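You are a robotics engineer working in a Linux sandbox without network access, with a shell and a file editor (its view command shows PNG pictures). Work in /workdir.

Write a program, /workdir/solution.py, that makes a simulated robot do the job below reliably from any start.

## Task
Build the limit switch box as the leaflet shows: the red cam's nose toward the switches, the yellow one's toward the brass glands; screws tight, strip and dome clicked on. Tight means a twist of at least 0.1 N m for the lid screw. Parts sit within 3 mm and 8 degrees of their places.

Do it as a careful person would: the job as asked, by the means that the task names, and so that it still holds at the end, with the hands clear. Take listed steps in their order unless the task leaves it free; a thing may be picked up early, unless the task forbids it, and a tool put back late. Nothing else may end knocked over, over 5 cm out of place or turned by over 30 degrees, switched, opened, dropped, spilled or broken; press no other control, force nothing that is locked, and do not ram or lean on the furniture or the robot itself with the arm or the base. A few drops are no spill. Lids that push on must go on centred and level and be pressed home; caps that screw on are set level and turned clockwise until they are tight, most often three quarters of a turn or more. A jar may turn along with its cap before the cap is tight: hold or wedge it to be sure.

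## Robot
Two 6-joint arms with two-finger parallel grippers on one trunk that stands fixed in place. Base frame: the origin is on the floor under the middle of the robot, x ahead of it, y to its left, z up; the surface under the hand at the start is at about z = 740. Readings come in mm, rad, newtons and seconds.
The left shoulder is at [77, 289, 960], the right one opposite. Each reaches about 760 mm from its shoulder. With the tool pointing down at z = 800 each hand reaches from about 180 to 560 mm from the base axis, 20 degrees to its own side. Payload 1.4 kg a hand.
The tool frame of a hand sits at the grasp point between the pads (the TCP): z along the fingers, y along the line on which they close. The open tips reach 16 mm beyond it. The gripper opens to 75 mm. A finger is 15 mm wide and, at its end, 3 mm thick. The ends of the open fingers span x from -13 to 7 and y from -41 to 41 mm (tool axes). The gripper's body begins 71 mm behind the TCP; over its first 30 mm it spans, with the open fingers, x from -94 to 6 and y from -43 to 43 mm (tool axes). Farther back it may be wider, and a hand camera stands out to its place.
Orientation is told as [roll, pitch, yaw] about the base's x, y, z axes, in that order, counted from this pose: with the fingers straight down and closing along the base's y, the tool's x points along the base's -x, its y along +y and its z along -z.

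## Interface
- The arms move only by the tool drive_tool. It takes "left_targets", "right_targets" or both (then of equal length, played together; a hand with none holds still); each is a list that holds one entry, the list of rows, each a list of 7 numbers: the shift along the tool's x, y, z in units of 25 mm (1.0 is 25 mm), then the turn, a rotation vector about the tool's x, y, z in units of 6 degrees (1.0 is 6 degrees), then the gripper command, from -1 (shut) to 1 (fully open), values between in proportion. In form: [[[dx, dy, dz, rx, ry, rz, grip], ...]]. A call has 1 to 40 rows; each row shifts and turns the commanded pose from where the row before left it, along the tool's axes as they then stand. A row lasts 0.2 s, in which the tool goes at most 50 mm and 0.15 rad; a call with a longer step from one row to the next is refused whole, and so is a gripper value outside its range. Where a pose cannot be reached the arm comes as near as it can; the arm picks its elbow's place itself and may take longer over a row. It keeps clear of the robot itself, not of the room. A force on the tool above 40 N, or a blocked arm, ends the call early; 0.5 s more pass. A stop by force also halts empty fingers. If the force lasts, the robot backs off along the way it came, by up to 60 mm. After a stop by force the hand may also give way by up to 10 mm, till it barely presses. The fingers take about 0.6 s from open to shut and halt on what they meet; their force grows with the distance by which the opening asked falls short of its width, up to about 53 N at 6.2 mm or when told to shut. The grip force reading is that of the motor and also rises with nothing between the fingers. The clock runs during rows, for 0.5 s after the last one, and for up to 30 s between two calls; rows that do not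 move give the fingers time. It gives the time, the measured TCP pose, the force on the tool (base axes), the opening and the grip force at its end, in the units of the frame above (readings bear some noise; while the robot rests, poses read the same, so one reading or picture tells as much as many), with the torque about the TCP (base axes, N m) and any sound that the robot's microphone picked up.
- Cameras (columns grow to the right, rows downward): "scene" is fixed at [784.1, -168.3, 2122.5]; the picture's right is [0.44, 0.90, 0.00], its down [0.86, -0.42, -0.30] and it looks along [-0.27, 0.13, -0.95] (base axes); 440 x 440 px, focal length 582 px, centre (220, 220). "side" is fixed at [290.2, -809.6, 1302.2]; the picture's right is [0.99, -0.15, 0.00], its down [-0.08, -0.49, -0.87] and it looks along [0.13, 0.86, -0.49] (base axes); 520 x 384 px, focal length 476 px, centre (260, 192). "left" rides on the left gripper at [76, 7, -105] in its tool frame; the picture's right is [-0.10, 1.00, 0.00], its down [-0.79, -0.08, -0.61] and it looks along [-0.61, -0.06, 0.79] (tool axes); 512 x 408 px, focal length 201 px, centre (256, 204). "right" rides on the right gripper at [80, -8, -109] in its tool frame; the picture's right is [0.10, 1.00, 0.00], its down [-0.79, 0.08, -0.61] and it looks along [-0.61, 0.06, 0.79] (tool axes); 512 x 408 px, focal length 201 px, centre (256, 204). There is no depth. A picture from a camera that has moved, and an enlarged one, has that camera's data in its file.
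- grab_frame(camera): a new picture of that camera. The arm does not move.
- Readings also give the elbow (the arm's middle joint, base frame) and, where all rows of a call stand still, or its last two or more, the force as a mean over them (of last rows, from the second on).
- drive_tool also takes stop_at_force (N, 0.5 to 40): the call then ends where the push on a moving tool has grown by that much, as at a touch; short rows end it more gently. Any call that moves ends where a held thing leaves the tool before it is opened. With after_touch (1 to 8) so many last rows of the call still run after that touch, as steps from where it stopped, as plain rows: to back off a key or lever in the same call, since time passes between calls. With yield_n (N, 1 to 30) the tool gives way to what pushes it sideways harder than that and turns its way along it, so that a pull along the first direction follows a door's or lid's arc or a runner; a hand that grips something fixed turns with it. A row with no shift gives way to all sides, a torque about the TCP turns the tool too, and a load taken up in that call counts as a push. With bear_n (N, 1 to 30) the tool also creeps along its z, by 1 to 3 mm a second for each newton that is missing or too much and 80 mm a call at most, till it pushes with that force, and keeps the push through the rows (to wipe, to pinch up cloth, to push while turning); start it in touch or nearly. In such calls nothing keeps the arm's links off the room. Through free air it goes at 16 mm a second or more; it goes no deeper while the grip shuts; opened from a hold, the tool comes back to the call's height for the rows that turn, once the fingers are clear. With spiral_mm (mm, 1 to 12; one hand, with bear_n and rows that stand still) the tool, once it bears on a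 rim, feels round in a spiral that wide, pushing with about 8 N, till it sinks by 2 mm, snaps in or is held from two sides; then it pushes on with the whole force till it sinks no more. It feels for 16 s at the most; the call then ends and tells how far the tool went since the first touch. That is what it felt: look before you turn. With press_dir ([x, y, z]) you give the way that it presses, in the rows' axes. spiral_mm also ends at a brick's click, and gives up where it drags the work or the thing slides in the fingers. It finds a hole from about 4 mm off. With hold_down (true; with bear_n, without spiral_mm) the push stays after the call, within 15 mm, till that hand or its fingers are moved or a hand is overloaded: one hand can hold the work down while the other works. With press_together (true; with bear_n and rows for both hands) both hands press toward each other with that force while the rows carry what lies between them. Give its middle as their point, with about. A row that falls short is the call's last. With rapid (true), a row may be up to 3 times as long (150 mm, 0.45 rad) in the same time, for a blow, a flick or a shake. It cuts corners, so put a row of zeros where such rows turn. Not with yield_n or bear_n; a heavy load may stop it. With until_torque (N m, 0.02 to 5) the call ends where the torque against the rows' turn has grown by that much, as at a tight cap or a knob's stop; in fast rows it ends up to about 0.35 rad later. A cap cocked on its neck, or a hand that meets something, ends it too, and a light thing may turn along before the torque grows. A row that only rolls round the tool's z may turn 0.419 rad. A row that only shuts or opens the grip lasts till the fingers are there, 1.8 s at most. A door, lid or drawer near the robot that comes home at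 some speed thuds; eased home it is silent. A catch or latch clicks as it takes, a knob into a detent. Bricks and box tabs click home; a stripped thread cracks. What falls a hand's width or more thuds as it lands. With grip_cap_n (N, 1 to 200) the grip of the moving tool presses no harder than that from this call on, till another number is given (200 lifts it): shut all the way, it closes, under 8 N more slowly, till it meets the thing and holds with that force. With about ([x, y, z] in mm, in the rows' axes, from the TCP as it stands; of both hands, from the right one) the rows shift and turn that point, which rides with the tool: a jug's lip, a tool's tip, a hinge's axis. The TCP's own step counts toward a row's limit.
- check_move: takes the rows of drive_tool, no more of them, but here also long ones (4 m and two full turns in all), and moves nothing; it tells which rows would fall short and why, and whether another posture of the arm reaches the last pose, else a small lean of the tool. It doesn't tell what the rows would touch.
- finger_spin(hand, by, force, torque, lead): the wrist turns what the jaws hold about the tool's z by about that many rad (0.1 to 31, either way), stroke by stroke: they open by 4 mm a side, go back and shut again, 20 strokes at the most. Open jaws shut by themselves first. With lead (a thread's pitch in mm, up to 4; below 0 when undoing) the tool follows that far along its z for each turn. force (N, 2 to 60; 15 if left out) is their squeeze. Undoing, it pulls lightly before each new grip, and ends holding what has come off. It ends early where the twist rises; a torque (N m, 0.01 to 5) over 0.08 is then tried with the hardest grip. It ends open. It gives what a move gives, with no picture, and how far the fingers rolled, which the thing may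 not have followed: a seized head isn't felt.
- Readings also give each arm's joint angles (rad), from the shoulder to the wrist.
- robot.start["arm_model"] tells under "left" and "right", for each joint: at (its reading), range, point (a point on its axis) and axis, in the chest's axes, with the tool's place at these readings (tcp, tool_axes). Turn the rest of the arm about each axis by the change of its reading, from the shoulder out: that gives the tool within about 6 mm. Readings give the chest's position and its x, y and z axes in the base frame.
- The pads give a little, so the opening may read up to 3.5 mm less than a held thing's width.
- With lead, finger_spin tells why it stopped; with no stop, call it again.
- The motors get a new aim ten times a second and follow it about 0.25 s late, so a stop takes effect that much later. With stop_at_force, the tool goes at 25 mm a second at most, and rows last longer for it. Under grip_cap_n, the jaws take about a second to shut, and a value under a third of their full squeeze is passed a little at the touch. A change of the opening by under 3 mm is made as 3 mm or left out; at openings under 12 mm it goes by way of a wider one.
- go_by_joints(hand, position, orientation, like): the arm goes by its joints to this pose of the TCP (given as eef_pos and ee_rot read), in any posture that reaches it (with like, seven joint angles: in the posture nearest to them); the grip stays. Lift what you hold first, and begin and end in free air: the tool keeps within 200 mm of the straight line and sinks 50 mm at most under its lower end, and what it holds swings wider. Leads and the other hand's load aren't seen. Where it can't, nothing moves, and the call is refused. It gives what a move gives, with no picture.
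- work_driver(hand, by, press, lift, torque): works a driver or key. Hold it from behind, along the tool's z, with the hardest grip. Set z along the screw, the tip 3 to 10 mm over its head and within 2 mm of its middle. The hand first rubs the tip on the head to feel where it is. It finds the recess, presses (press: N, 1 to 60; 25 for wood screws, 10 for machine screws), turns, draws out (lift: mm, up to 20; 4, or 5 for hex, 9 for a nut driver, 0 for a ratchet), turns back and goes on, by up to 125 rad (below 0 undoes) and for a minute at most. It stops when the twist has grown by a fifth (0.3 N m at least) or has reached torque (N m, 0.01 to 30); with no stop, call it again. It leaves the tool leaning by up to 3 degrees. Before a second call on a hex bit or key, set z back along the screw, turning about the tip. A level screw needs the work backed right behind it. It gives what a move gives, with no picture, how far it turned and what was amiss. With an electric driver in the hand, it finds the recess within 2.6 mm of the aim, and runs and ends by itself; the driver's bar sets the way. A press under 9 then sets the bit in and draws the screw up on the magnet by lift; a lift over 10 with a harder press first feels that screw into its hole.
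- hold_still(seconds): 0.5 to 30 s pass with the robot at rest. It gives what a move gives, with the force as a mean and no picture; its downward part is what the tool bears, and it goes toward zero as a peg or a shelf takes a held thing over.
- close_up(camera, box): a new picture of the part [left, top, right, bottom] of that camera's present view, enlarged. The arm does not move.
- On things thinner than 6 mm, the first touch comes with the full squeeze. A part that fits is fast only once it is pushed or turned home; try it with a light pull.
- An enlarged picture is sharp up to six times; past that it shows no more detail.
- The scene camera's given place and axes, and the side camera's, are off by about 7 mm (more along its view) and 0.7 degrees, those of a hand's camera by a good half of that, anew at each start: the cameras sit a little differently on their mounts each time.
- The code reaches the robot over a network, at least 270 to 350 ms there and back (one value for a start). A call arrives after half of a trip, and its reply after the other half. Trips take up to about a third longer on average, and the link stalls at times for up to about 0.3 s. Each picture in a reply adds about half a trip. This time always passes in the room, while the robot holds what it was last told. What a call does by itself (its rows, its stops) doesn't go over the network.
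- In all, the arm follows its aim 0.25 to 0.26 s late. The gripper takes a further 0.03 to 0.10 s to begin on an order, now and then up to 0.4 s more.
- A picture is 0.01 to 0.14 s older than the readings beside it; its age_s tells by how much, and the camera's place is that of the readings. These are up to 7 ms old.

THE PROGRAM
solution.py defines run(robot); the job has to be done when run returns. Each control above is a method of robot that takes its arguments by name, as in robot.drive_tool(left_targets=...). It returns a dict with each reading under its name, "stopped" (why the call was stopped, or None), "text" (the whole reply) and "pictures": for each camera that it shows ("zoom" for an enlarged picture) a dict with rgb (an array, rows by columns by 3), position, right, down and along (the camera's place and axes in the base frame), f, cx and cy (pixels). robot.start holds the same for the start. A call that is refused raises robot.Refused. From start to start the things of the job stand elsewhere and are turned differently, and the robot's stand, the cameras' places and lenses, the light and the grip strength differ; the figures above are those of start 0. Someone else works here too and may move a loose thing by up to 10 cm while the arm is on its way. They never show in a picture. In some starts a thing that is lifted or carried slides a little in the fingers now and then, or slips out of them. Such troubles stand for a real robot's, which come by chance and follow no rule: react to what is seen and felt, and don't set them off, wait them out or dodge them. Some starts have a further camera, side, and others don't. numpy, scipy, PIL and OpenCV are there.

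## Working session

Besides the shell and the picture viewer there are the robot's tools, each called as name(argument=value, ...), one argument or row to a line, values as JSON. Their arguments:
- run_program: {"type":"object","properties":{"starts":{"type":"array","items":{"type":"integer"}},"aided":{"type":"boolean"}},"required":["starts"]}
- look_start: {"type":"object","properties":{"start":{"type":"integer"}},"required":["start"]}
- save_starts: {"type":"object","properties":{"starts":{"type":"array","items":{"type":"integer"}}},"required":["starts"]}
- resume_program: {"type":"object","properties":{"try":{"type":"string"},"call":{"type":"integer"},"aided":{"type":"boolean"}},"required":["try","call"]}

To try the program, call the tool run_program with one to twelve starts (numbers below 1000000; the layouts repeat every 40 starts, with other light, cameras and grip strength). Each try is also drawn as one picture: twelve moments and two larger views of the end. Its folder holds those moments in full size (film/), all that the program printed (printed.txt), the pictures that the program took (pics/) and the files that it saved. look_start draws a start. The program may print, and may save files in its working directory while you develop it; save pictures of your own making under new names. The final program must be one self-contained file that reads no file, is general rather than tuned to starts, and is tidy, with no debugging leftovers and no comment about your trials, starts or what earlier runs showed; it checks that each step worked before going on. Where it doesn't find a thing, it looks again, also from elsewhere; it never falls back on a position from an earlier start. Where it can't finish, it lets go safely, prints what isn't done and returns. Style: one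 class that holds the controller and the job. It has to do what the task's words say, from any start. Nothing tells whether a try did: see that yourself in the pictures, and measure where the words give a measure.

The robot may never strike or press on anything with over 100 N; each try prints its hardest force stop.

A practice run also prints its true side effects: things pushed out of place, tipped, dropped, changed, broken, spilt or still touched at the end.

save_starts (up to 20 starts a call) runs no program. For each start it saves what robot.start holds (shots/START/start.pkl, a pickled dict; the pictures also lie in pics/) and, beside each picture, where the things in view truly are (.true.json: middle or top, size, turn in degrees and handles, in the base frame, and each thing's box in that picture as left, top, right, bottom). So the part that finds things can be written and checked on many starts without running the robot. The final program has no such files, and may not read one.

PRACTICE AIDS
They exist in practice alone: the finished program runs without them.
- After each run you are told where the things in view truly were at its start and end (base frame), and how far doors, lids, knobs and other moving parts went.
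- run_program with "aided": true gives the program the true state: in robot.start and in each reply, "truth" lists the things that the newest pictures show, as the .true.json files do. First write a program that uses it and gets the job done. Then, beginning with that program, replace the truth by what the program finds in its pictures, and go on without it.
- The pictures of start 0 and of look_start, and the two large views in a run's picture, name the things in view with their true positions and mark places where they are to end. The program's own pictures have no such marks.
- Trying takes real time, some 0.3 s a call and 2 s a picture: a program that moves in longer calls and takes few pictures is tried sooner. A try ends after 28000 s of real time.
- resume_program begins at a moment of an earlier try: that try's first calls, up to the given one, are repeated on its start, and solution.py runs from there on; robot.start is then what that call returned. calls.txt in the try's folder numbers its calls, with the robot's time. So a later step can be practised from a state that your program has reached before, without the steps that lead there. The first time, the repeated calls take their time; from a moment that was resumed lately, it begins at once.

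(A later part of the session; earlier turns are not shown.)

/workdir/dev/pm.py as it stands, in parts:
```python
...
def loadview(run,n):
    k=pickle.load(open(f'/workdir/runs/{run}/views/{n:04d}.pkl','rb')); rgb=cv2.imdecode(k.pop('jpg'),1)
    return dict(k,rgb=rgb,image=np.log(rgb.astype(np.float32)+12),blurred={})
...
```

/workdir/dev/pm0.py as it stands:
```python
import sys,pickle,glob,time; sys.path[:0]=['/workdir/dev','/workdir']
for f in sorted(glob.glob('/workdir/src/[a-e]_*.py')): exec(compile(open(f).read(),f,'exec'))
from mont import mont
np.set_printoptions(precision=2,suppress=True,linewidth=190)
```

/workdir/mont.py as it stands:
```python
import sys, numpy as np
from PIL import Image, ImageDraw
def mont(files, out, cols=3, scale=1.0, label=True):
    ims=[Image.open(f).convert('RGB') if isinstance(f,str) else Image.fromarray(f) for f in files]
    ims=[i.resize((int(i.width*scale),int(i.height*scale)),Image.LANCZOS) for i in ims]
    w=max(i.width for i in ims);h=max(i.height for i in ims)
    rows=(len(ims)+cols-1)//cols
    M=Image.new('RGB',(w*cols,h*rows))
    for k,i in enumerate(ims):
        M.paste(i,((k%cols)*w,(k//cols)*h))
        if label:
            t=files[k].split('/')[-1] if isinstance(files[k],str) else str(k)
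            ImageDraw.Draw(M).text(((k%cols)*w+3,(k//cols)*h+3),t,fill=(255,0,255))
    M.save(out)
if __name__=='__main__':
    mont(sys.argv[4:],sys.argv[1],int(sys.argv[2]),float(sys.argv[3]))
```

```bash
cd /workdir; cat src/e_tfind.py src/g_sight.py src/h_survey.py
```

```text
# ---------------------------------------------------------------- finding things on the table

SMALL = 50.0     # things of a lesser radius may lie any way up


def table_tint(view):
    """How far this camera's picture of the table is off the table's usual colour."""
    red, green, blue = view['image'].reshape(-1, 3).T
    off = np.c_[red - green, blue - green] - np.mean(COLOURS['table'][:2], 1)
    tint = np.zeros(2)
    for spread_ in (0.1, 0.06, 0.04):
        weight = np.exp(-0.5 * (((off - tint) / [spread_, 1.5 * spread_]) ** 2).sum(1)) * (green > np.median(green) - 0.3)
        tint = weight @ off / (weight.sum() + 1e-3 * len(weight))
    return tint


def resting(name, R, place):
    """The pose of a thing that lies on the table turned by R, with its middle over this place."""
    model = model_of(name)
    return pose(R, [*(place - R @ model['middle'])[:2], TABLE - (model['point'] @ R[2]).min()])


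def leads(name, view, centre, reach):
    """Places within reach of the centre where the view shows a patch of this kind's colour and size."""
    model, colour = model_of(name), KINDS[name]['colour']
    spots = apply(resting(name, KINDS[name]['rests'][0], centre), model['spot'][model['colour'] == colour])
    extent = np.sqrt(np.var(spots, 0).sum())
    pitch = extent / 5
    steps = np.arange(-reach - 3 * extent, reach + 3 * extent, pitch)
    grid = np.stack(np.broadcast_arrays(*np.meshgrid(centre[0] + steps, centre[1] + steps), spots[:, 2].mean() + 6), -1)
    blur = 0.4 * pitch * view['f'] / np.linalg.norm(centre - view['camera'][:3, 3])

    def level(like):
        return cv2.remap(cv2.GaussianBlur(like, (0, 0), blur), project(view, grid).astype(np.float32), None, cv2.INTER_LINEAR)

    like = level(likeness(view, colour))
    heat = cv2.GaussianBlur(like, (0, 0), 2.5) - 0.8 * cv2.GaussianBlur(like, (0, 0), 7)
    if model['radius'] < SMALL:
        band = np.abs(np.hypot(*np.mgrid[-12:13, -12:13]) - 10) < 2
        ground = level(np.maximum(likeness(view, 'table'), likeness(view, 'plate')))
        heat *= cv2.filter2D(ground, -1, band / band.sum()) ** 3
    peak = (heat == cv2.dilate(heat, np.ones((9, 9)))) & (heat > 0.04) & (np.abs(grid - centre)[..., :2].max(-1) < reach)
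    return list(zip(heat[peak], grid[peak]))


def judge(name, X, views):
    """How well a pose fits the views.

    First its quality, about 1 for a good fit: the share of its edges and colours that are found.
    Then its evidence, for choosing between poses of one thing: how much of the pictures it explains.
    """
    model, marks = model_of(name), []
    for view in views:
        match = match_edges(model, X, view, 3 * model['fine'], 250)
        if match:
            points = apply(X, model['point'][match['index']])
            found = edge_errors(match, points, 1.5 * model['fine'])[3]
            along = model['tangent'][match['index']] @ X[:3, :3].T
            length = match['weight'] * np.linalg.norm(cross(along, unit(points - view['camera'][:3, 3])), axis=1)
            length *= model['spacing'] * match['stride'] / (10 * model['radius'])
            shown = in_sight(view, apply(X, model['point'][::len(model['point']) // 60])).mean()
            colours = 0.3 * colour_match(model, X, view)
            marks.append((found @ length / length.sum() + colours, (found - 0.4) @ length + colours * shown, shown))
    if not marks:
        return 0.0, -1.0
    quality, evidence, shown = np.array(marks).T
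    return quality @ shown / (shown.sum() + 1e-6) * min(1.0, 0.4 + shown.max()), evidence.sum() / len(views)


def recognise(name, view, place, reach):
    """The best fit in one view of a thing that lies about this place: its evidence and pose."""
    model, best = model_of(name), (-1.0, None)
    small = model['radius'] < SMALL
    for number, rest in enumerate(KINDS[name]['rests']):
        round_ = len(KINDS[name]['twins']) > 4 and abs(rest[2, 2]) > 0.99
        guesses = [resting(name, rot_z(turn) @ rest, place) for turn in range(0, 1 if round_ else 360, 15 if small else 10)]
        level = apply(guesses[0], model['middle'])[2]
        for X in search(model, guesses, view, reach, 3 if small else 6):
            R = rot_z(heading(X @ pose(rest.T))) @ rest
            X = resting(name, R, on_level(view, project(view, apply(X, model['middle'])), level))
            prior = X, firmness([30, 30, 6], [12, 12, 30] if small else [2, 2, 20])
            X = fit_pose(model, X, [view], 0.2 * model['radius'], 2 * model['fine'], prior, 150)[0]
            best = max(best, (judge(name, X, [view])[1] - 0.04 * (number > 0), X), key=lambda fit: fit[0])
    return best


def sweep(name, views, taken):
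    """Finds a large flat thing that stands about square to the robot: its colour ends at its outline."""
    rim, pitch = shape(KINDS[name]['bodies'][:1], 20)['point'], 8
    inward = 14 * unit(rim.mean(0) - rim)
    grid = np.stack(np.meshgrid(np.arange(100.0, 1050, pitch), np.arange(-750.0, 750, pitch), TABLE), -1)[:, :, 0]
    likes = [cv2.GaussianBlur(likeness(view, KINDS[name]['colour']), (0, 0), 2) - 0.5 for view in views]
    free = ~taken(grid.reshape(-1, 3) + 4 * UP).reshape(grid.shape[:2])

    @functools.cache
    def mosaic(height):
        seen = np.array([cv2.remap(like, project(view, grid + height * UP).astype(np.float32), None, cv2.INTER_LINEAR)
                         for like, view in zip(likes, views)])
        return seen.sum(0) / np.maximum((seen != 0).sum(0), 1)

    def total(points):
        return sum(np.roll(mosaic(10 * round(z / 10)), (-round(y / pitch), -round(x / pitch)), (0, 1)) for x, y, z in points)

    turns = [rot_z(turn) for turn in range(-24, 25, 4)]
    scores = np.array([(total((rim + inward) @ R.T) - total((rim - inward) @ R.T)) * free for R in turns]) / len(rim)
    turn, row, column = np.unravel_index(scores.argmax(), scores.shape)
    X = pose(turns[turn], grid[row, column])
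    return scores.max(), fit_pose(model_of(name), X, views, 12, 2, (X, firmness([10, 10, 1], [0.3, 0.3, 3])), 150)[0]


def track(model, X, firm, view, reach):
    """Finds a thing anew in a view, within reach mm of where it was. Returns its pose, score and firmness."""
    guesses = [X] + search(model, [X], view, reach, 1)
    X, score, H = best_fit(model, guesses, [view], min(reach, 0.2 * model['radius']), model['fine'], (X, firm), 4)
    return X, score, firm + H / 4


def identify(name, X, views):
    """Which way a thing lies, about where X puts it. Returns the quality, pose and firmness of the best fit."""
    model, fits = model_of(name), []
    place, about_middle = apply(X, model['middle']), pose(at=model['middle'])
    guesses = [X] + [recognise(name, view, place, 0.5 * model['radius'] + 8)[1] for view in views]
    guesses = [Y @ about_middle @ pose(turn) @ inverse(about_middle)
               for Y in guesses if Y is not None for turn in KINDS[name]['likes']]
    for number, Y in enumerate(guesses):
        if all(size(gap(Y @ twin, earlier), 40) > 8 for earlier in guesses[:number] for twin in KINDS[name]['twins']):
            firm, marks = firmness(6, 15), []
            for view in (*views, views[0]):
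                Y, _, firm = track(model, Y, loosened(firm, 1.5, 0.7), view, 9)
                marks.append(judge(name, Y, [view]))
            quality, evidence = np.array(marks[1:]).T
            fits.append((evidence.mean() - 0.03 * (Y[2, 2] < 0.7), quality.min(), Y, firm))
    return max(fits, key=lambda fit: fit[0])[1:]

    # ------------------------------------------------------------ looking

    def look(self, hand, point, radius):
        """An enlarged picture of what lies within radius of the point."""
        lens = dict(self.lens[hand], camera=self.tool(hand) @ self.mount[hand])
        across = swing(UP, point - lens['camera'][:3, 3])
        pixels = project(lens, point + np.c_[ring(radius, n=8), np.zeros(8)] @ across.T)
        frame = np.array(lens['rgb'].shape[1::-1])
        half = frame / 2 * np.clip((np.ptp(pixels, axis=0) / frame).max(), 1 / 6, 1)
        middle = np.clip((pixels.min(0) + pixels.max(0)) / 2, half, frame - half)
        box = [int(round(edge)) for edge in np.r_[middle - half, middle + half]]
        picture = self.robot.close_up(camera=hand, box=box)['pictures']['zoom']
        read = camera_pose(picture) @ inverse(self.stated_mount[hand])
        tool = true_pose(self.arms[hand], read)
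        blockers = np.vstack([fingers_at(round(self.width(hand)))['faces'], prism(rect(52, 60, -44), -100, -62)['faces']])
        view = make_view(picture, tool @ self.mount[hand])
        view['tint'][:2] = self.tints[hand]
        return dict(view, blockers=apply(tool, blockers), hand=hand, read=read, tool=tool)

    def vantage(self, hands, point, span, wish, but=()):
        """Takes a hand's camera to where it sees the point from span mm away, and tells which hand.

        wish gives a cost to rows of viewing directions and motor angles.
        """
        options = []
        for hand in hands:
            arm, count = self.arms[hand], 700
            outward = np.arctan2(*(point - arm['root'])[1::-1])
            pitch, lean, roll, aside, ahead, far = self.dice.uniform(-1, 1, (6, count))
            R = (axis_turns(2, outward) @ axis_turns(1, pitch - 0.2) @ axis_turns(0, 0.7 * lean)
                 @ axis_turns(2, 1.9 * roll) @ DOWN)
            along = (R @ unit(np.c_[-0.2 + 0.06 * ahead, 0.25 * aside, np.ones(count)])[..., None])[..., 0]
            eyes = point - along * span * (1 + 0.15 * far[:, None])
            q, slack = motor_joints(arm, pose(R, eyes - R @ self.mount[hand][:3, 3]))
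            cost = wish(along, q) + 0.1 * np.linalg.norm(q - self.joints(hand), axis=1) + 0.4 * (hand in self.parked)
            best = [k for k in np.argsort(cost) if slack[k] > 0.06][:160]
            if best:
                sight = np.linspace(eyes[best], point - 15 * along[best], 16, axis=1)
                sight = np.concatenate([sight, np.broadcast_to(np.linspace(10, 5, 16)[:, None], (len(best), 16, 1))], -1)
                free = (self.room(hand, q[best]) > MARGIN) & (
                    clearance(sight, [(np.eye(4), TRUNK), *self.obstacles(but)], 0) > 0)
                options += [(cost[k], hand, q[k]) for k in np.array(best)[free]]
        for _, hand, q in sorted(options, key=lambda option: option[0])[:5]:
            if self.travel(hand, q):
                return hand
        return None

    def facing(self, view, but=()):
        """The view with the known things in it as blockers."""
        eye, faces = view['camera'][:3, 3], [view['blockers']]
        middle, corner = rays(view, [np.array(view['rgb'].shape[1::-1]) / 2, (0, 0)])
        for other, thing in self.things.items():
            low, high = bounds(KINDS[thing['kind']]['blocks'])
            toward = apply(thing['X'], (low + high) / 2) - eye
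            extent = np.degrees(np.linalg.norm(high - low) / 2 / np.linalg.norm(toward))
            if other not in but and angle(toward, middle) < angle(corner, middle) + extent:
                faces.append(apply(thing['X'], model_of(thing['kind'])['faces']))
        return dict(view, blockers=np.vstack(faces))

    # ------------------------------------------------------------ getting to know the arms

    def measure_fingers(self, hand):
        """Finds how the camera sits on the hand, from pictures of the open fingers before the table."""
        views, side = [], 1 if hand == 'left' else -1
        for turn in (0.5, -0.1, -0.6):
            self.travel(hand, np.array([side * turn, 0.15, 1.45, 1.45, 0, -side * turn]))
            view = self.look(hand, apply(self.tool(hand), [-10, 0, 0]), 55)
            views.append(dict(moved_view(view, inverse(view['tool'])), blockers=np.zeros((0, 4, 3))))
        fingers, ray = fingers_at(round(self.width(hand))), -unit(self.mount[hand][:3, 3])
        middle = fingers['point'].mean(0)
        guesses = [pose(at=apply(X, middle) - middle) for depth in range(-20, 21, 5)
                   for X in search(fingers, [pose(at=depth * ray)], views[0], 20, 1)]
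        X, score, _ = best_fit(fingers, guesses, views, 5, prior=(np.eye(4), firmness(12, 0.33)))
        self.note('fingers', hand, score, gap(np.eye(4), X))
        if score > 0.4:
            self.mount[hand] = inverse(X) @ self.mount[hand]
        return score > 0.4

    def sight_base(self, hand, span, stations):
        """Looks at the base from a posture unlike the earlier ones, and fits the arms' errors anew."""
        def wish(along, q):
            novelty = np.min([np.linalg.norm((q - earlier) * [2, 2, 2, 1, 1, 0.6], axis=1) for earlier in stations], 0)
            return 4 * np.maximum(along[:, 2] + 0.7, 0) - np.minimum(novelty, 2)

        base, model = self.things['base'], model_of('base')
        middle = apply(base['X'], 50 * UP)
        if not self.vantage([hand], middle, span, wish, ['base']):
            return False
        reach = 110 if len(stations) < 3 else 45
        stations.append(self.joints(hand))
        view = self.facing(self.look(hand, middle, 90 + reach), ['base'])
        guesses = search(model, [base['X'] @ pose(rot_z(turn)) for turn in (-10, 0, 10)], view, reach, 3)
        if not guesses:
            return False
        X = best_fit(model, guesses, [view], 10, 0.8, hops=3)[0]
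        view = self.facing(self.look(hand, apply(X, 50 * UP), 95), ['base'])
        half_turn = pose(rot_z(180))
        fits = [best_fit(model, [X @ turn], [view], 4, 0.35, hops=4) for turn in (np.eye(4), half_turn)]
        X, score = max((fits[0][0], fits[0][1]), (fits[1][0] @ half_turn, fits[1][1]), key=lambda fit: fit[1])
        self.note('sight', hand, fits[0][1], fits[1][1], gap(base['X'], X))
        if score < 0.4:
            return False
        base['lead'] += fits[0][1] - fits[1][1]
        self.sightings.append((hand, view['read'], inverse(view['tool']) @ X))
        base['X'], misses = calibrate(self.arms, self.sightings, base['X'])
        self.note('misses', np.abs(misses).mean(0), np.abs(misses).max(0))
        return True

    def learn_arms(self, span, count, stations):
        for hand in HANDS[::-1]:
            seen = sum(self.sight_base(hand, span, stations[hand]) for _ in range(count))
            if seen < count - 1 and sum(self.sight_base(hand, span, stations[hand]) for _ in range(count)) + seen < count - 1:
                raise LookupError(f'the {hand} camera lost sight of the base')

    # ------------------------------------------------------------ finding the things

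    def taken(self, places, margin=0, but=PLATES):
        """Which of the places lie within a known thing."""
        return clearance(np.c_[places, np.full(len(places), margin)][:, None], self.obstacles(but), 0) < 0

    def scan(self, places, span, radius, slope=-1.0):
        """Pictures of the table round each of the places, as cells: view, centre and reach."""
        cells = []
        for place in np.array(places, float):
            hand = self.vantage(HANDS if abs(place[1]) < 200 else [HANDS[int(place[1] < 0)]], place, span,
                                lambda along, q: 3 * np.abs(along[:, 2] - slope), list(self.things))
            if hand:
                cells.append((self.look(hand, place, radius), place, 0.85 * radius))
        return cells

    def scan_table(self, shift=0):
        rows = [[(x + shift / 2, y + shift, TABLE + 8) for x in (255, 435, 615)[::1 - 2 * (k % 2)]]
                for k, y in enumerate(range(540, -541, -180))]
        return self.scan(sum(rows, []), 370, 125)

    def candidates(self, kind_, cells, tries):
        """Likely poses of a kind of thing in these cells, best first."""
        radius, found = model_of(kind_)['radius'], []
        places = [(heat, place, view) for view, centre, reach in cells for heat, place in leads(kind_, view, centre, reach)]
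        for heat, place, view in sorted(places, key=lambda lead: -lead[0]):
            if len(found) < tries and not self.taken([place - 4 * UP], 6)[0] and all(
                    np.linalg.norm(place - earlier) > 0.5 * radius for *_, earlier in found):
                view = self.facing(view)
                if in_sight(view, place[None] + 8 * UP)[0]:
                    evidence, X = recognise(kind_, view, place, 0.7 * radius)
                    found.append((evidence + heat, X, place))
        found.sort(key=lambda fit: -fit[0])
        self.note('candidates', kind_, [(round(float(e), 2), p[:2].round()) for e, X, p in found[:5]])
        return [X for merit, X, _ in found if merit > 0.3]

    def inspect(self, name):
        """Looks closely at a thing from two sides, and fits its pose. Tells whether it is what it seemed."""
        thing, views, ways = self.things[name], [], []
        kind_, model = thing['kind'], model_of(thing['kind'])
        telling = KINDS[kind_]['telling']

        def wish(along, q):
            cost = 4 * np.abs(along[:, 2] + 0.78)
            if ways:
                return cost + 5 * np.maximum(along @ ways[0] - 0.45, 0)
            return cost + (0 if telling is None else 3 * np.abs(np.abs(along @ thing['X'][:3, :3] @ telling) - 0.7))

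        for _ in range(2):
            middle = apply(thing['X'], model['middle'])
            hand = self.vantage(HANDS, middle, 215 + 1.2 * model['radius'], wish, [name])
            if not hand:
                return False
            views.append(self.facing(self.look(hand, middle, 1.2 * model['radius'] + 18), [name]))
            ways.append(unit(middle - views[-1]['camera'][:3, 3]))
        quality, thing['X'], thing['firm'] = identify(kind_, thing['X'], views)
        self.note('inspect', name, quality, apply(thing['X'], model['middle']), heading(thing['X']), angle(thing['X'][:3, 2], UP))
        middle = apply(thing['X'], model['middle'])
        return quality > KINDS[kind_]['least'] and not self.taken([middle], but=[name, *PLATES])[0]

    def find(self, name, cells):
        """Tries the likely places of a part in these cells. Tells whether it was found."""
        kind_ = STEPS[name]['kind']
        self.things.pop(name, None)
        likely = self.candidates(kind_, cells, 8)
        for X in likely[:3] + likely[:1]:
            self.things[name] = dict(kind=kind_, X=X)
            if self.inspect(name):
                return True
            del self.things[name]
        return False

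    def seek(self, name, near=None):
        """Searches anew for a part: round where it was last, then all over the table."""
        self.things.pop(name, None)
        around = [] if near is None else [[(*near[:2], TABLE + 8)], np.c_[ring(130, *near[:2], 5), np.full(5, TABLE + 8)]]
        if not (any(self.find(name, self.scan(places, 370, 150)) for places in around)
                or any(self.find(name, self.scan_table(shift)) for shift in (0, 70))):
            raise LookupError(f'the {name} was not found')

    def find_large(self, kind_, cells):
        for X in self.candidates(kind_, cells, 4)[:1]:
            quality = max(judge(kind_, X, [view])[0] for view, *_ in cells)
            self.note('large', kind_, quality, X[:3, 3], heading(X))
            if quality > 0.6:
                self.things[kind_] = dict(kind=kind_, X=X, lead=0.0)
                return True
        return False

    def find_flat(self, kind_, cells):
        score, X = sweep(kind_, [view for view, *_ in cells], lambda places: self.taken(places, but=()))
        self.note('flat', kind_, score, X[:3, 3], heading(X))
        if score > 0.25:
            self.things[kind_] = dict(kind=kind_, X=X)
        return score > 0.25

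    def survey(self):
        """Learns the errors of cameras and arms, and where everything stands."""
        for hand in HANDS:
            self.park(hand)
        for hand in HANDS:
            if not any(self.measure_fingers(hand) for _ in range(3)):
                raise LookupError(f'the {hand} camera does not show its fingers')
        if not any(self.find_large('base', self.scan([(x, y + shift, 790) for y in (-130, 130)], 400, 240))
                   for x, shift in ((450, 0), (380, 60), (500, -200), (500, 200))):
            raise LookupError('the base was not found')
        stations = {hand: [PARKED] for hand in HANDS}
        self.learn_arms(380, 4, stations)
        cells = []
        for slope in (-0.6, -0.7, -0.5):
            cells += self.scan([(660, y, 860) for y in (330, 80, -200)], 430, 300, slope)
            if ('driver' in self.things or self.find_large('driver', cells)) & (
                    'leaflet' in self.things or self.find_flat('leaflet', cells)):
                break
        else:
            raise LookupError('the driver or the leaflet was not found')
        self.unseen = LOW_THINGS
        self.learn_arms(260, 3, stations)
        if self.things['base']['lead'] < 0:
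            self.things['base']['X'] = self.things['base']['X'] @ pose(rot_z(180))
        cells = self.scan_table()
        for plate in PLATES:
            self.find_flat(plate, cells)
        for name in sorted(STEPS, key=lambda name: -model_of(STEPS[name]['kind'])['radius']):
            self.find(name, cells)
```

```bash
cd /workdir; cat src/i_plan.py dev/tail.py dev/exp3.py dev/pm.py build.sh; cat runs/013_start17/log.txt | cut -c1-170 | head -70
```

```text
    # ------------------------------------------------------------ planning a grip

    def trouble(self, hand, tools, openings, rises, but):
        """What it costs to work at each tool pose, coming down from the rises above it: infinite if it cannot be done."""
        room, slack = np.full(len(tools), FAR), np.where(tools[:, 2, 2] < -0.4, 1.0, 0.0)
        for rise in rises:
            left = np.flatnonzero((room > 0.7) & (slack > 0.05))
            q, spare = motor_joints(self.arms[hand], shifted(tools[left], rise * way_out(tools[left])))
            slack[left] = np.minimum(slack[left], spare)
            for opening in set(openings[left]):
                these = (openings[left] == opening) & (spare > 0.05)
                if these.any():
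                    gaps = self.room(hand, q[these], hand_balls(opening), but)
                    room[left[these]] = np.minimum(room[left[these]], gaps)
        cost = 1.5 * np.maximum(1 - room / 7, 0) ** 2 + 25 * np.maximum(0.3 - slack, 0) ** 2
        return np.where((room > 0.7) & (slack > 0.05), cost + 2 * (1 + tools[:, 2, 2]), np.inf)

    def pick_costs(self, hand, name, X, index):
        """For these holds of a part at X: the cost of picking it up, and its twin pose that allows this."""
        kind_ = STEPS[name]['kind']
        tools, widths, costs = (column[index] for column in holds(kind_))
        twins = X @ KINDS[kind_]['twins']
        cost = self.trouble(hand, (twins[:, None] @ tools).reshape(-1, 4, 4), np.tile(np.minimum(widths + 11, WIDE), len(twins)),
                            (0, HOVER, 10, 30), [name]).reshape(len(twins), -1)
        return cost.min(0) + costs, twins[cost.argmin(0)]

    def seat_costs(self, hand, name):
        """For all holds of a part: the cost of bringing it to its seat, and the twin seat that allows this."""
        step, box = STEPS[name], self.things['base']['X']
        tools, widths, _ = holds(step['kind'])
        seats = step['seat'] @ KINDS[step['kind']]['twins']
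        at = (box @ seats[:, None] @ tools).reshape(-1, 4, 4)
        level = np.abs(at[:, 2, 1]) < 0.1
        cost = np.full(len(at), np.inf)
        cost[level] = self.trouble(hand, at[level], np.tile(widths + 7, len(seats))[level],
                                   (0, step['clear'] + 30, 8, 20, 40), [name])
        eye_level = at[:, 2, :3] @ unit(self.mount[hand][:3, 3] - 12 * UP)
        cost = (cost + 8 * step['click'] * (1 + at[:, 2, 2]) + 10 * np.maximum(0.65 - eye_level, 0) ** 2).reshape(len(seats), -1)
        return cost.min(0), seats[cost.argmin(0)]

    def settled(self, name):
        """A part's pose, raised or lowered till it rests on the table or a plate."""
        X = self.things[name]['X']
        points = apply(X, model_of(self.things[name]['kind'])['point'])
        plates = [(self.things[plate]['X'], KINDS[plate]['blocks']) for plate in PLATES if plate in self.things]
        shifts = np.arange(-8, 8, 0.25)
        room = clearance(np.c_[points, np.zeros(len(points))] + shifts[:, None, None] * [0, 0, 1, 0], plates)
        return shifted(X, shifts[np.argmax(room > 0.4)] * UP) if room[0] < 0.4 < room[-1] else X

    def plan(self, name):
        """The best next move of a part: straight to its seat, or to a spot where it can be taken better."""
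        X, options = self.settled(name), []
        tools, widths, costs = holds(STEPS[name]['kind'])
        picks = {hand: self.pick_costs(hand, name, X, slice(None)) for hand in HANDS}
        seats = {hand: self.seat_costs(hand, name) for hand in HANDS}

        def option(hand, k, cost, **goal):
            return dict(cost=cost, hand=hand, tool=tools[k], width=widths[k], twin=inverse(X) @ picks[hand][1][k], **goal)

        def cheapest(cost):
            index = np.argsort(cost + self.dice.uniform(0, 1.5, len(cost)))[:60]
            return index[np.isfinite(cost[index])]

        for hand in HANDS:
            cost = picks[hand][0] + seats[hand][0]
            options.append(option(hand, cost.argmin(), cost.min(), seat=seats[hand][1][cost.argmin()]))
        takes = {hand: cheapest(picks[hand][0]) for hand in HANDS}
        gives = {hand: cheapest(seats[hand][0] + costs) for hand in HANDS}
        for put, lying, cost in self.stopovers(name):
            least = min(option['cost'] for option in options)
            onward = np.inf if least > REGRIP + cost else -1
            for hand, index in gives.items():
                if len(index) and onward > 0:
                    onward = min(onward, (self.pick_costs(hand, name, lying, index)[0] + seats[hand][0][index]).min())
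            onward = min(onward, 30 + 10 * (1 - abs(lying[2, :3] @ KINDS[STEPS[name]['kind']]['rests'][0][2])))
            for hand, index in takes.items():
                if len(index) and 0 < onward < least - REGRIP - cost:
                    put_cost, poses = self.pick_costs(hand, name, put, index)
                    total = 0.5 * (picks[hand][0][index] + put_cost) + onward + REGRIP + cost
                    options.append(option(hand, index[total.argmin()], total.min(), put=poses[total.argmin()]))
        best = min(options, key=lambda option: option['cost'])
        if not np.isfinite(best['cost']):
            raise RuntimeError(f'no grip reaches the {name}')
        return best

    def stopovers(self, name):
        """Poses on free spots at which a part could be let go: each with how it will then lie, and a cost."""
        kind_ = STEPS[name]['kind']
        radius = model_of(kind_)['radius']
        grid = np.array([(x, y, TABLE + 4) for x in range(290, 480, 15) for y in range(-400, 401, 15)], float)
        rims = grid[:, None] + np.c_[ring(radius + 10, n=8), np.zeros(8)]
        on_plate = self.taken(rims.reshape(-1, 3), but=[other for other in self.things if other not in PLATES]).reshape(-1, 8)
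        grid[:, 2] = TABLE + 8 * on_plate.all(1)
        rims = np.concatenate([rims[..., :2], np.broadcast_to(grid[:, None, 2:], (len(grid), 8, 1)) + 4], -1)
        free = ~self.taken(rims.reshape(-1, 3), 3, [name]).reshape(-1, 8).any(1) & ~self.taken(grid + 4 * UP, radius + 22, [name, *PLATES])
        merit = np.where(free, self.dice.uniform(0, 20, len(grid)) - 0.3 * np.abs(grid[:, 0] - 360), -np.inf)
        spots = []
        for y in (0, 170, -170, 0, 330, -330):
            best = np.argmax(merit - 0.5 * np.abs(grid[:, 1] - y))
            if np.isfinite(merit[best]):
                spots.append(grid[best])
            merit[np.linalg.norm(grid - grid[best], axis=1) < 60] = -np.inf
        usual, *others = KINDS[kind_]['rests']
        ways = [(usual, usual, 0)]
        if abs(self.things[name]['X'][2, :3] @ usual[2]) < 0.8:
            ways += [(lean @ usual, usual, 3) for turn in (22, -22) for lean in (rot_x(turn), rot_y(turn))]
        ways += [(rest, rest, 5) for rest in others]
        for (R, rest, cost), spot, turn in itertools.product(ways, spots, range(0, 360, 45)):
            spin = rot_z(turn + self.dice.uniform(0, 45))
            yield *(shifted(resting(kind_, spin @ way, spot), (spot[2] - TABLE + 0.5) * UP) for way in (R, rest)), cost


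# ================================================================ DEV
import pickle, time, os, traceback
np.set_printoptions(precision=2, suppress=True, linewidth=200)
NAMES = {'switch box base': 'base', 'micro switch': 'switch', 'switch spacer': 'spacer', 'terminal strip': 'strip', 'switch box lid': 'lid',
         'lid screw': 'screw', 'beacon drum': 'drum', 'clear dome': 'dome', 'electric cross screwdriver': 'driver', 'red cam': 'red cam',
         'yellow cam': 'yellow cam', 'leaflet': 'leaflet'}
LOG = open('log.txt', 'a')


class Spy:
    def __init__(s, robot):
        s.r, s.start, s.n, s.Refused, s.truth, s.t = robot, robot.start, 0, robot.Refused, {}, 0
        s.keep(robot.start)

    def keep(s, reply):
        if reply.get('truth'):
            s.truth = reply['truth']

    def __getattr__(s, name):
        def call(**k):
            r = getattr(s.r, name)(**k)
            s.n += 1
            s.keep(r)
            s.t = r.get('time', s.t)
            if name != 'close_up':
                opts = {a: b for a, b in k.items() if not a.endswith('_targets')}
                odd = [l for l in r['text'].split('\n') if not l.startswith(('time', 'left_', 'right_', 'chest', 'truth')) and 'joints allow' not in l]
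                if r.get('stopped') or opts or any(odd):
                    print(f'   [{s.n}]', name, opts, r.get('stopped'), ' | '.join(odd)[:300], file=LOG, flush=True)
            return r
        return call


def note(self, *a):
    print(f'[{self.robot.n} {self.robot.t:.0f}s cpu{time.process_time():.0f}]', *[round(float(x), 2) if isinstance(x, (float, np.floating)) else x for x in a], file=LOG, flush=True)


Assembler.note = note
_look = Assembler.look


def look(self, hand, point, radius):
    view = _look(self, hand, point, radius)
    view['n'] = self.robot.n
    os.makedirs('views', exist_ok=True)
    keep = {k: v for k, v in view.items() if k not in ('image', 'blurred', 'rgb')}
    keep.update(jpg=cv2.imencode('.png', view['rgb'], [cv2.IMWRITE_PNG_COMPRESSION, 1])[1], things=self.things, load=self.load, point=point, radius=radius,
                tag=getattr(self, 'tag', ''), truth=self.robot.truth)
    pickle.dump(keep, open(f'views/{self.robot.n:04d}.pkl', 'wb'))
    return view


Assembler.look = look


def save_state(self, label):
    state = {k: v for k, v in self.__dict__.items() if k not in ('robot', 'now')}
    pickle.dump((state, self.robot.n), open(f'state_{label}.pkl', 'wb'))
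    self.note('STATE', label)


def truth_things(robot):
    out = {}
    for t in robot.start['truth']:
        if t['name'] in NAMES:
            out.setdefault(NAMES[t['name']], []).append(t)
    return out


def restore(robot, path):
    a = Assembler.__new__(Assembler); a.__dict__.update(pickle.load(open(path, 'rb'))[0]); a.robot, a.now = robot, robot.start
    return a


def run(robot):
    robot = Spy(robot); a = restore(robot, '/workdir/runs/012_start17/state_survey.pkl')
    try:
        for name in list(STEPS)[:5]:
            a.tag = name
            for k in range(3):
                p = a.plan(name); a.note('PLAN', name, p['hand'], p['cost'], 'put' in p)
                a.pick(name, p)
                if 'seat' in p: break
                a.put_down(name, p)
                if not a.inspect(name): a.seek(name, p['put'][:3, 3])
            a.insert(name, p); a.let_go(p['width'], STEPS[name]['clear'] + 30)
            a.things[name]['seat'] = p['seat']; a.move_box(a.things['base']['X']); save_state(a, name.replace(' ', '_'))
    except Exception:
        a.note(traceback.format_exc()); print('FAILED')
# parametric model fitting (offline)
from pm0 import *
import pickle
from mont import mont
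def camof(p): return pose(np.array([p['right'],p['down'],p['along']]).T,p['position'])
def ortho(X):
    u,s,v=np.linalg.svd(X[:3,:3]); return pose(u@v,X[:3,3])
def draw(model,X,v,s=2,crop=None):
    im=cv2.resize(v['rgb'],None,fx=s,fy=s,interpolation=cv2.INTER_CUBIC)
    for m,x in (zip(model,X) if isinstance(model,list) else [(model,X)]):
        i=visible_edges(m,x,v,100000)[0]
        for u in project(v,apply(x,m['point'][i])):
            cv2.circle(im,(int(((u[0]+.5)*s-.5)*16),int(((u[1]+.5)*s-.5)*16)),12,(255,0,255) ,-1,cv2.LINE_AA,4)
    return im
def refine(build,P,free,spacing,items,widths=(1.5,1,.7,.5,.35,.25,.2,.15),prior=1.0,verbose=True):
    """items: list of [X, [views]] ; each with its own free pose"""
    P=dict(P); P0=dict(P); n=len(free)
    for w in widths:
        M=shape(build(P),spacing); D=[]
        for k in free:
            Q=dict(P); Q[k]+=0.01; D.append((shape(build(Q),spacing,M['layout'])['point']-M['point'])/0.01)
        D=np.array(D)
        for rep in range(2):
            A=np.eye(n)*prior; b=prior*np.array([P0[k]-P[k] for k in free]); back=[]
            M=shape(build(P),spacing,M['layout'])
            for it in items:
                X=it[0]; H=np.zeros((6+n,6+n)); g=np.zeros(6+n)
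                for v in it[1]:
                    m=match_edges(M,X,v,2.5*w,3000)
                    if not m: continue
                    pts=apply(X,M['point'][m['index']]); e,t,sl,q=edge_errors(m,pts,w)
                    J=np.c_[sl,cross(pts-X[:3,3],sl),np.einsum('kij,ij->ik',D[:,m['index']],sl@X[:3,:3])]
                    H+=(J.T*t)@J; g+=(J.T*t)@e
                if len(it)>2: H[:6,:6]+=it[2][1]; g[:6]+=it[2][1]@gap(X,it[2][0])
                Hi=np.linalg.inv(H[:6,:6]+np.diag([1,1,1,300,300,300])*.02/w**2)
                A+=H[6:,6:]-H[6:,:6]@Hi@H[:6,6:]; b+=g[6:]-H[6:,:6]@Hi@g[:6]; back.append((Hi,H[:6,6:],g[:6]))
            d=np.linalg.solve(A,b)
            for k,x in zip(free,d): P[k]+=x
            for it,(Hi,B,g) in zip(items,back): it[0]=nudged(it[0],Hi@(g-B@d))
    if verbose: print({k:round(float(v),2) for k,v in P.items()})
    return P
def section(items,curve,ur,vr,ts,M=None,s=12,name=''):
    """edge evidence in the (u,v) section; curve(u,v,t)->xyz in the object's frame"""
    u=np.arange(ur[0]*s,ur[1]*s)/s; v=np.arange(vr[1]*s,vr[0]*s,-1)/s
    U,V=np.meshgrid(u[::2],v[::2]); acc=np.zeros(U.shape); cnt=np.zeros(U.shape)+1e-3
    for it in items:
        X=it[0]
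        for w in it[1]:
            g=cv2.GaussianBlur(w['image'].mean(2),(0,0),.6); gx=cv2.Sobel(g,cv2.CV_32F,1,0)/8; gy=cv2.Sobel(g,cv2.CV_32F,0,1)/8
            tot=0; n=0
            for t in ts:
                p=project(w,apply(X,np.stack(curve(U,V,t+0*U),-1))); q=project(w,apply(X,np.stack(curve(U,V,t+.01+0*U),-1)))
                d=unit(q-p); m=p.astype(np.float32); ok=in_frame(w,p,2)
                tot=tot+ok*(cv2.remap(gx,m,None,1)*-d[...,1]+cv2.remap(gy,m,None,1)*d[...,0]); n=n+ok
            a=np.abs(tot)/np.maximum(n,1); acc+=a/(a+.03)*(n>0); cnt+=n>0
    a=acc/cnt; a=(a-a.min())/(a.max()-a.min()); im=cv2.resize((a**1.5*255).astype(np.uint8),(len(u),len(v)),interpolation=cv2.INTER_CUBIC); im=np.dstack([im]*3); o=im.copy()
    for g in range(int(np.ceil(ur[0]/2))*2,int(ur[1]),2):
        c=int((g-ur[0])*s); cv2.line(o,(c,0),(c,len(v)),(0,120,255),1)
        if g%4==0:
            for z in(im,o): cv2.putText(z,str(g),(c+1,len(v)-3),0,.35,(255,255,0))
    for g in range(int(np.ceil(vr[0]/2))*2,int(vr[1]),2):
        r=int((vr[1]-g)*s); cv2.line(o,(0,r),(len(u),r),(0,120,255),1)
        if g%4==0:
            for z in(im,o): cv2.putText(z,str(g),(0,r-1),0,.35,(255,255,0))
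    im=cv2.addWeighted(im,.75,o,.25,0); cv2.putText(im,name,(40,12),0,.45,(0,255,0)); return im
def loaditems():
    D=pickle.load(open('/workdir/dev/kin.pkl','rb')); items=[]; cache={}
    for x in D:
        if x['run'] not in cache: cache={x['run']:pickle.load(open(f"/workdir/runs/{x['run']}/shots.pkl",'rb'))[0]}
        p=cache[x['run']][x['n']]; v=make_view(p,x['C']); v['x']=x; items.append([x['X'],[v]])
    return items
def loadview(run,n):
    k=pickle.load(open(f'/workdir/runs/{run}/views/{n:04d}.pkl','rb')); rgb=cv2.imdecode(k.pop('jpg'),1)
    return dict(k,rgb=rgb,image=np.log(rgb.astype(np.float32)+12),blurred={})
def allviews(run,tag=None):
    out=[]
    for f in sorted(glob.glob(f'/workdir/runs/{run}/views/*.pkl')):
        if tag is None or pickle.load(open(f,'rb'))['tag']==tag: out.append(loadview(run,int(f[-8:-4])))
    return out
def state(run,label): return pickle.load(open(f'/workdir/runs/{run}/state_{label}.pkl','rb'))[0]
#!/bin/bash
# build.sh [experiment]: dev build, or the final file with no argument
cd /workdir
if [ -z "$1" ]; then cat src/[a-y]_*.py | grep -v 'self\.note(' > solution.py; else cat src/[a-y]_*.py dev/tail.py dev/$1.py > solution.py; fi
python3 -c "import ast;ast.parse(open('/workdir/solution.py').read())"
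[0 0s cpu1] PLAN lower switch left 2.95 False
[4 401s cpu1] watch lower switch 1.23 0.78 [-2.11 -2.59 -5.99]
[6 404s cpu1] watch lower switch 1.22 0.59 [ 0.24 -0.31 -0.61]
[8 406s cpu1] watch lower switch 1.12 0.52 [ 0.61  0.82 -0.05]
   [12] drive_tool {'grip_cap_n': 30} None 
[12 412s cpu1] grip lower switch 27.3 28 30.5 [-0.32 -0.27  0.58]
[15 416s cpu1] load lower switch 1.02 [ 0.7  -0.01 -0.48 -0.27 -0.26  0.3 ]
[17 419s cpu2] load lower switch 1.04 [ 0.04 -0.01 -0.04  0.08  0.1   0.11]
[18 419s cpu2] box 0.69 [-0.75 -1.87 -0.84 -0.5   0.21 -0.18] [0.08 0.2  0.14]
[18 419s cpu2] OFFSET [-2.79 -1.02 65.46 -0.04  0.83 -0.27] [-1.9, 1.3, 0.2]
[22 424s cpu2] load lower switch 1.06 [-0.11  0.    0.11 -0.11 -0.23  0.01]
[23 424s cpu2] box 0.71 [ 0.5   0.3  -0.2   0.06  0.06  0.17] [0.07 0.19 0.1 ]
[23 424s cpu2] OFFSET [ 0.51 -0.59 40.78  0.07 -0.32  0.02] [-1.2, 0.3, -0.3]
[25 427s cpu2] load lower switch 1.07 [ 0.05 -0.03 -0.05  0.2   0.17 -0.05]
[26 427s cpu2] box 0.7 [ 0.18  0.29  0.07  0.02 -0.01  0.01] [0.07 0.2  0.1 ]
[26 427s cpu2] OFFSET [ 0.85  0.6  35.96 -0.08 -0.02  0.03] [-2.8, 2.9, -0.4]
[28 429s cpu2] load lower switch 1.06 [ 0.04  0.02 -0.05 -0.05  0.02  0.07]
[29 429s cpu2] box 0.72 [ 0.32  0.2   0.01 -0.02 -0.01  0.05] [0.07 0.2  0.1 ]
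[29 429s cpu2] OFFSET [ 0.97  0.69 34.71 -0.03  0.05 -0.03] [0.4, 0.4, 0.2]
[31 431s cpu3] load lower switch 1.05 [-0.04 -0.01  0.06  0.03 -0.05 -0.03]
[32 431s cpu3] box 0.71 [ 0.02 -0.24 -0.   -0.01 -0.01  0.01] [0.07 0.2  0.1 ]
[32 431s cpu3] OFFSET [-0.39 -0.86 32.45 -0.27  0.15 -0.02] [1.7, -1.7, 0.0]
[34 434s cpu3] load lower switch 1.05 [-0.04 -0.    0.06 -0.   -0.04 -0.03]
[35 434s cpu3] box 0.71 [-0.32 -0.08  0.07 -0.04  0.   -0.03] [0.08 0.19 0.09]
[35 434s cpu3] OFFSET [-0.79 -0.71 31.13 -0.24 -0.    0.02] [0.0, 1.0, -1.4]
[37 436s cpu3] load lower switch 1.05 [ 0.05 -0.   -0.07  0.06  0.03  0.01]
[38 436s cpu3] box 0.71 [0.41 0.31 0.04 0.   0.01 0.05] [0.07 0.2  0.1 ]
[38 436s cpu3] OFFSET [-0.91 -0.68 32.82 -0.45  0.15 -0.01] [-0.7, 0.7, -0.5]
[40 438s cpu3] load lower switch 1.07 [ 0.04  0.02 -0.06 -0.11  0.09 -0.  ]
[41 438s cpu3] box 0.71 [-0.68 -0.5   0.18 -0.   -0.03 -0.1 ] [0.07 0.2  0.1 ]
[41 438s cpu3] OFFSET [ 0.44  1.07 34.93  0.16 -0.15  0.05] [1.3, -0.5, 0.0]
[43 440s cpu3] load lower switch 1.06 [ 0.01  0.   -0.02 -0.   -0.02 -0.01]
[44 440s cpu3] box 0.72 [-0.08  0.03 -0.08  0.04  0.01 -0.01] [0.07 0.2  0.1 ]
[44 440s cpu3] OFFSET [-0.38 -0.15 34.52 -0.14 -0.11  0.44] [-1.5, 0.1, -0.2]
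[46 442s cpu3] load lower switch 1.06 [-0.   -0.01  0.    0.05 -0.01  0.02]
[47 442s cpu4] box 0.7 [ 0.03 -0.39  0.13 -0.01  0.   -0.04] [0.07 0.2  0.1 ]
[47 442s cpu4] OFFSET [-0.39  0.24 34.53  0.04 -0.11  0.02] [0.6, 0.1, -1.2]
[49 445s cpu4] load lower switch 1.07 [-0.03 -0.01  0.05 -0.05 -0.   -0.01]
[50 445s cpu4] box 0.7 [-0.3   0.06 -0.32 -0.    0.01 -0.02] [0.08 0.2  0.09]
[50 445s cpu4] OFFSET [ 1.8   2.5  31.11  0.49 -0.44  0.05] [0.9, 0.3, 0.4]
[53 448s cpu4] load lower switch 1.05 [ 0.    0.01  0.    0.01 -0.06 -0.04]
[54 448s cpu4] box 0.71 [-0.25 -0.25  0.09 -0.01 -0.   -0.05] [0.07 0.2  0.09]
[54 448s cpu4] OFFSET [-0.48 -0.18 31.86 -0.22  0.04  0.12] [-0.5, -1.0, -0.5]
[56 451s cpu4] load lower switch 1.04 [ 0.03 -0.   -0.04  0.03  0.02 -0.01]
[57 451s cpu4] box 0.7 [-0.35 -0.16  0.13  0.01 -0.01 -0.03] [0.07 0.2  0.1 ]
[57 451s cpu4] OFFSET [-0.43 -0.19 33.95 -0.31  0.08  0.16] [0.1, -0.2, -1.1]
[59 453s cpu4] load lower switch 1.06 [-0.02  0.    0.02 -0.04  0.04  0.02]
[60 453s cpu4] box 0.7 [ 0.19 -0.26  0.14 -0.04 -0.   -0.02] [0.07 0.19 0.1 ]
[60 453s cpu4] OFFSET [ 1.25 -0.62 35.41 -0.06  0.13 -0.18] [-0.2, 0.8, -0.4]
[62 455s cpu5] load lower switch 1.06 [ 0.01  0.   -0.02 -0.03  0.05  0.03]
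[63 455s cpu5] box 0.59 [-0.1   0.04 -0.41 -0.07  0.04 -0.05] [0.08 0.2  0.1 ]
[63 455s cpu5] OFFSET [ 2.13  0.04 35.63  0.32  0.06 -0.09] [3.4, -3.5, -0.6]
[65 458s cpu5] load lower switch 1.06 [-0.05 -0.    0.06 -0.01 -0.01 -0.03]
[66 458s cpu5] box 0.7 [1.29 1.39 0.42 0.07 0.   0.28] [0.07 0.19 0.1 ]
[66 458s cpu5] OFFSET [ 2.14 -1.48 35.7  -0.14 -0.14 -0.31] [2.8, -2.5, -0.5]
[68 460s cpu5] load lower switch 1.05 [ 0.09  0.01 -0.12  0.05 -0.02 -0.  ]
[69 460s cpu5] box 0.71 [ 0.42  0.19 -0.28  0.05 -0.02  0.09] [0.07 0.2  0.1 ]
[69 460s cpu5] OFFSET [ 1.17 -1.41 33.04 -0.14 -0.38 -0.02] [0.3, -0.8, 0.0]
[71 462s cpu5] load lower switch 1.06 [-0.07 -0.02  0.1   0.05 -0.07  0.01]
[72 462s cpu5] box 0.71 [ 0.19  0.13 -0.06  0.01 -0.03 -0.03] [0.08 0.2  0.1 ]
[72 462s cpu5] OFFSET [-0.79 -0.8  32.84 -0.13 -0.02  0.04] [-2.0, 1.5, -1.0]
[74 464s cpu5] load lower switch 1.06 [ 0.06  0.02 -0.1  -0.06  0.1   0.01]
[75 464s cpu6] box 0.71 [-0.49 -0.32  0.05 -0.   -0.02 -0.05] [0.07 0.2  0.1 ]
[75 464s cpu6] OFFSET [ 0.06  0.3  35.06 -0.01  0.03  0.07] [-1.0, 0.1, 0.0]
[77 467s cpu6] load lower switch 1.07 [-0.05 -0.01  0.07 -0.06 -0.01 -0.04]
[78 467s cpu6] box 0.7 [-0.94 -0.46  0.03  0.01  0.03 -0.09] [0.08 0.2  0.09]
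[78 467s cpu6] OFFSET [ 2.15  2.45 30.98  0.51 -0.4   0.14] [1.2, 0.0, 1.2]
[81 471s cpu6] load lower switch 1.04 [-0.02 -0.    0.02  0.07 -0.09  0.  ]
[82 471s cpu6] box 0.71 [ 0.23 -0.06  0.33 -0.04 -0.01  0.04] [0.07 0.2  0.09]
[82 471s cpu6] OFFSET [-0.76 -1.64 31.   -0.57  0.17  0.08] [0.2, -1.5, -0.2]
```

```bash
cd /workdir; tail -n +71 runs/013_start17/log.txt | grep -v ' load \| box ' | cut -c1-150 | head -50; head -5 runs/013_start17/calls.txt; sed -n '160,172p' runs/013_start17/calls.txt | cut -c1-150; ls runs/010_start0; cat dev/exp1.py | head -40
```

```text
[85 473s cpu6] OFFSET [-0.69 -0.83 34.76 -0.39  0.31  0.17] [0.1, -1.1, -0.5]
[88 475s cpu6] OFFSET [ 0.83  0.99 35.27  0.16 -0.06  0.17] [1.5, 0.1, -0.2]
[91 478s cpu7] OFFSET [ 0.26  0.2  36.01  0.14 -0.06 -0.23] [3.0, -2.1, -0.6]
[94 480s cpu7] OFFSET [ 0.1  -0.16 34.07  0.19 -0.11 -0.1 ] [3.3, -1.7, -0.1]
[97 483s cpu7] OFFSET [ 2.13 -0.2  30.77 -0.03 -0.35 -0.  ] [0.4, 0.0, 2.4]
[101 486s cpu7] OFFSET [-0.32 -2.56 30.85 -0.7   0.12  0.04] [-2.4, 2.2, -1.6]
[104 488s cpu7] OFFSET [-0.69 -2.37 31.4  -0.62  0.33  0.08] [0.6, -0.7, -0.3]
[107 490s cpu7] OFFSET [ 1.29  0.13 35.55  0.25  0.03 -0.11] [2.5, -2.4, -1.1]
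[110 493s cpu8] OFFSET [ 0.4  -0.27 34.4   0.09 -0.11 -0.06] [0.4, -1.4, -1.1]
[113 495s cpu8] OFFSET [ 0.44 -0.3  34.46  0.08 -0.11 -0.07] [0.1, -0.1, -0.8]
[116 497s cpu8] OFFSET [ 0.37 -0.48 35.94 -0.1   0.08 -0.04] [-0.7, 0.2, -0.8]
[119 499s cpu8] OFFSET [ 1.43  0.41 36.    0.13 -0.25 -0.04] [0.3, -1.0, -0.9]
[122 502s cpu9] OFFSET [ 0.1  -0.44 34.75 -0.27 -0.34 -0.01] [0.5, 0.5, -0.1]
[125 504s cpu9] OFFSET [ 1.15  0.92 30.34 -0.04 -0.43  0.14] [-0.6, 1.1, 2.7]
[126 507s cpu9] Traceback (most recent call last):
  File "solution.py", line 1864, in run
    a.insert(name, p); a.let_go(p['width'], STEPS[name]['clear'] + 30)
    ~~~~~~~~^^^^^^^^^
  File "solution.py", line 1776, in insert
    raise RuntimeError(f'the {name} did not go down')
RuntimeError: the lower switch did not go down

1 4.6 s drive_tool
2 8.1 s drive_tool
3 10.8 s drive_tool
4 11.1 s close_up
5 13.4 s drive_tool
160 377.6 s drive_tool
161 378.0 s close_up
162 382.5 s drive_tool
163 382.8 s close_up
164 388.6 s drive_tool
165 388.9 s close_up
166 393.8 s drive_tool
167 399.6 s drive_tool
168 401.1 s drive_tool
169 401.4 s close_up
170 403.8 s drive_tool
171 404.1 s close_up
172 406.0 s drive_tool
calls.txt
film
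film.png
log.txt
pics
printed.txt
shots.pkl
solution.py


def run(robot):
    robot = Spy(robot); a = Assembler(robot); th = truth_things(robot)
    try:
        a.park('left'); a.park('right')
        for h in HANDS:
            a.tag = 'finger'; s = a.measure_fingers(h); a.note('fingers', h, s, gap(a.stated_mount[h], a.mount[h]) * [1, 1, 1, 57, 57, 57])
        a.tag = 'first'
        for h, y in (('right', -150), ('right', 150)):
            P = np.array([450, y, 790.])
            if a.vantage([h], P, 400, lambda al, q: 3 * al[:, 2]): a.look(h, P, 230)
        t = th['base'][0]
        a.things['base'] = dict(kind='base', X=pose(rot_z(t['yaw']), [*t['centre'][:2], TABLE]), lead=0)
        a.sightings = []; st = {h: [PARKED] for h in HANDS}; a.tag = 'base'
        for h in ('right', 'left'):
            for k in range(4): a.sight_base(h, 380, st[h])
        a.tag = 'tall'
        for h, y in (('left', 330), ('left', 80), ('right', -200)):
            P = np.array([660, y, 860.])
            if a.vantage([h], P, 430, lambda al, q: 3 * np.abs(al[:, 2] + .6)): a.look(h, P, 260)
        for k in ('driver', 'leaflet'):
            t = th[k][0]; a.things[k] = dict(kind=k, X=pose(rot_z(t['yaw']), [*t['centre'][:2], TABLE]))
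        a.unseen = UNSEEN[1]; a.tag = 'base'
        for h in ('right', 'left'):
            for k in range(3): a.sight_base(h, 260, st[h])
        a.note('lead', a.things['base']['lead'], 'truth gap', gap(pose(rot_z(th['base'][0]['yaw']), [*th['base'][0]['centre'][:2], TABLE]), a.things['base']['X']))
        save_state(a, 'cal'); a.tag = 'cell'
        for j, y in enumerate(np.arange(540, -541, -180)):
            for x in (255, 435, 615)[::1 - 2 * (j % 2)]:
                P = np.array([x, y, 748.])
                h = a.vantage(['left' if y >= 0 else 'right'], P, 370, lambda al, q: 3 * al[:, 2], list(a.things))
                if h: a.look(h, P, 125)
                else: a.note('no vantage', P)
        save_state(a, 'end')
    except Exception:
        a.note(traceback.format_exc()); print('FAILED')
```

```bash
cd /workdir/dev; export OMP_NUM_THREADS=1 OPENBLAS_NUM_THREADS=1; cat > t_v.py <<'E'
from pm import *
import sys
run=sys.argv[1]; ims=[]
for n in map(int,sys.argv[2:]):
    v=loadview(run,n); ims.append(cv2.resize(v['rgb'],None,fx=1.5,fy=1.5,interpolation=cv2.INTER_CUBIC))
mont(ims,'/tmp/v.png',2,1)
E
python3 t_v.py 013_start17 93 96 100 26
```

```text
(no output)
```

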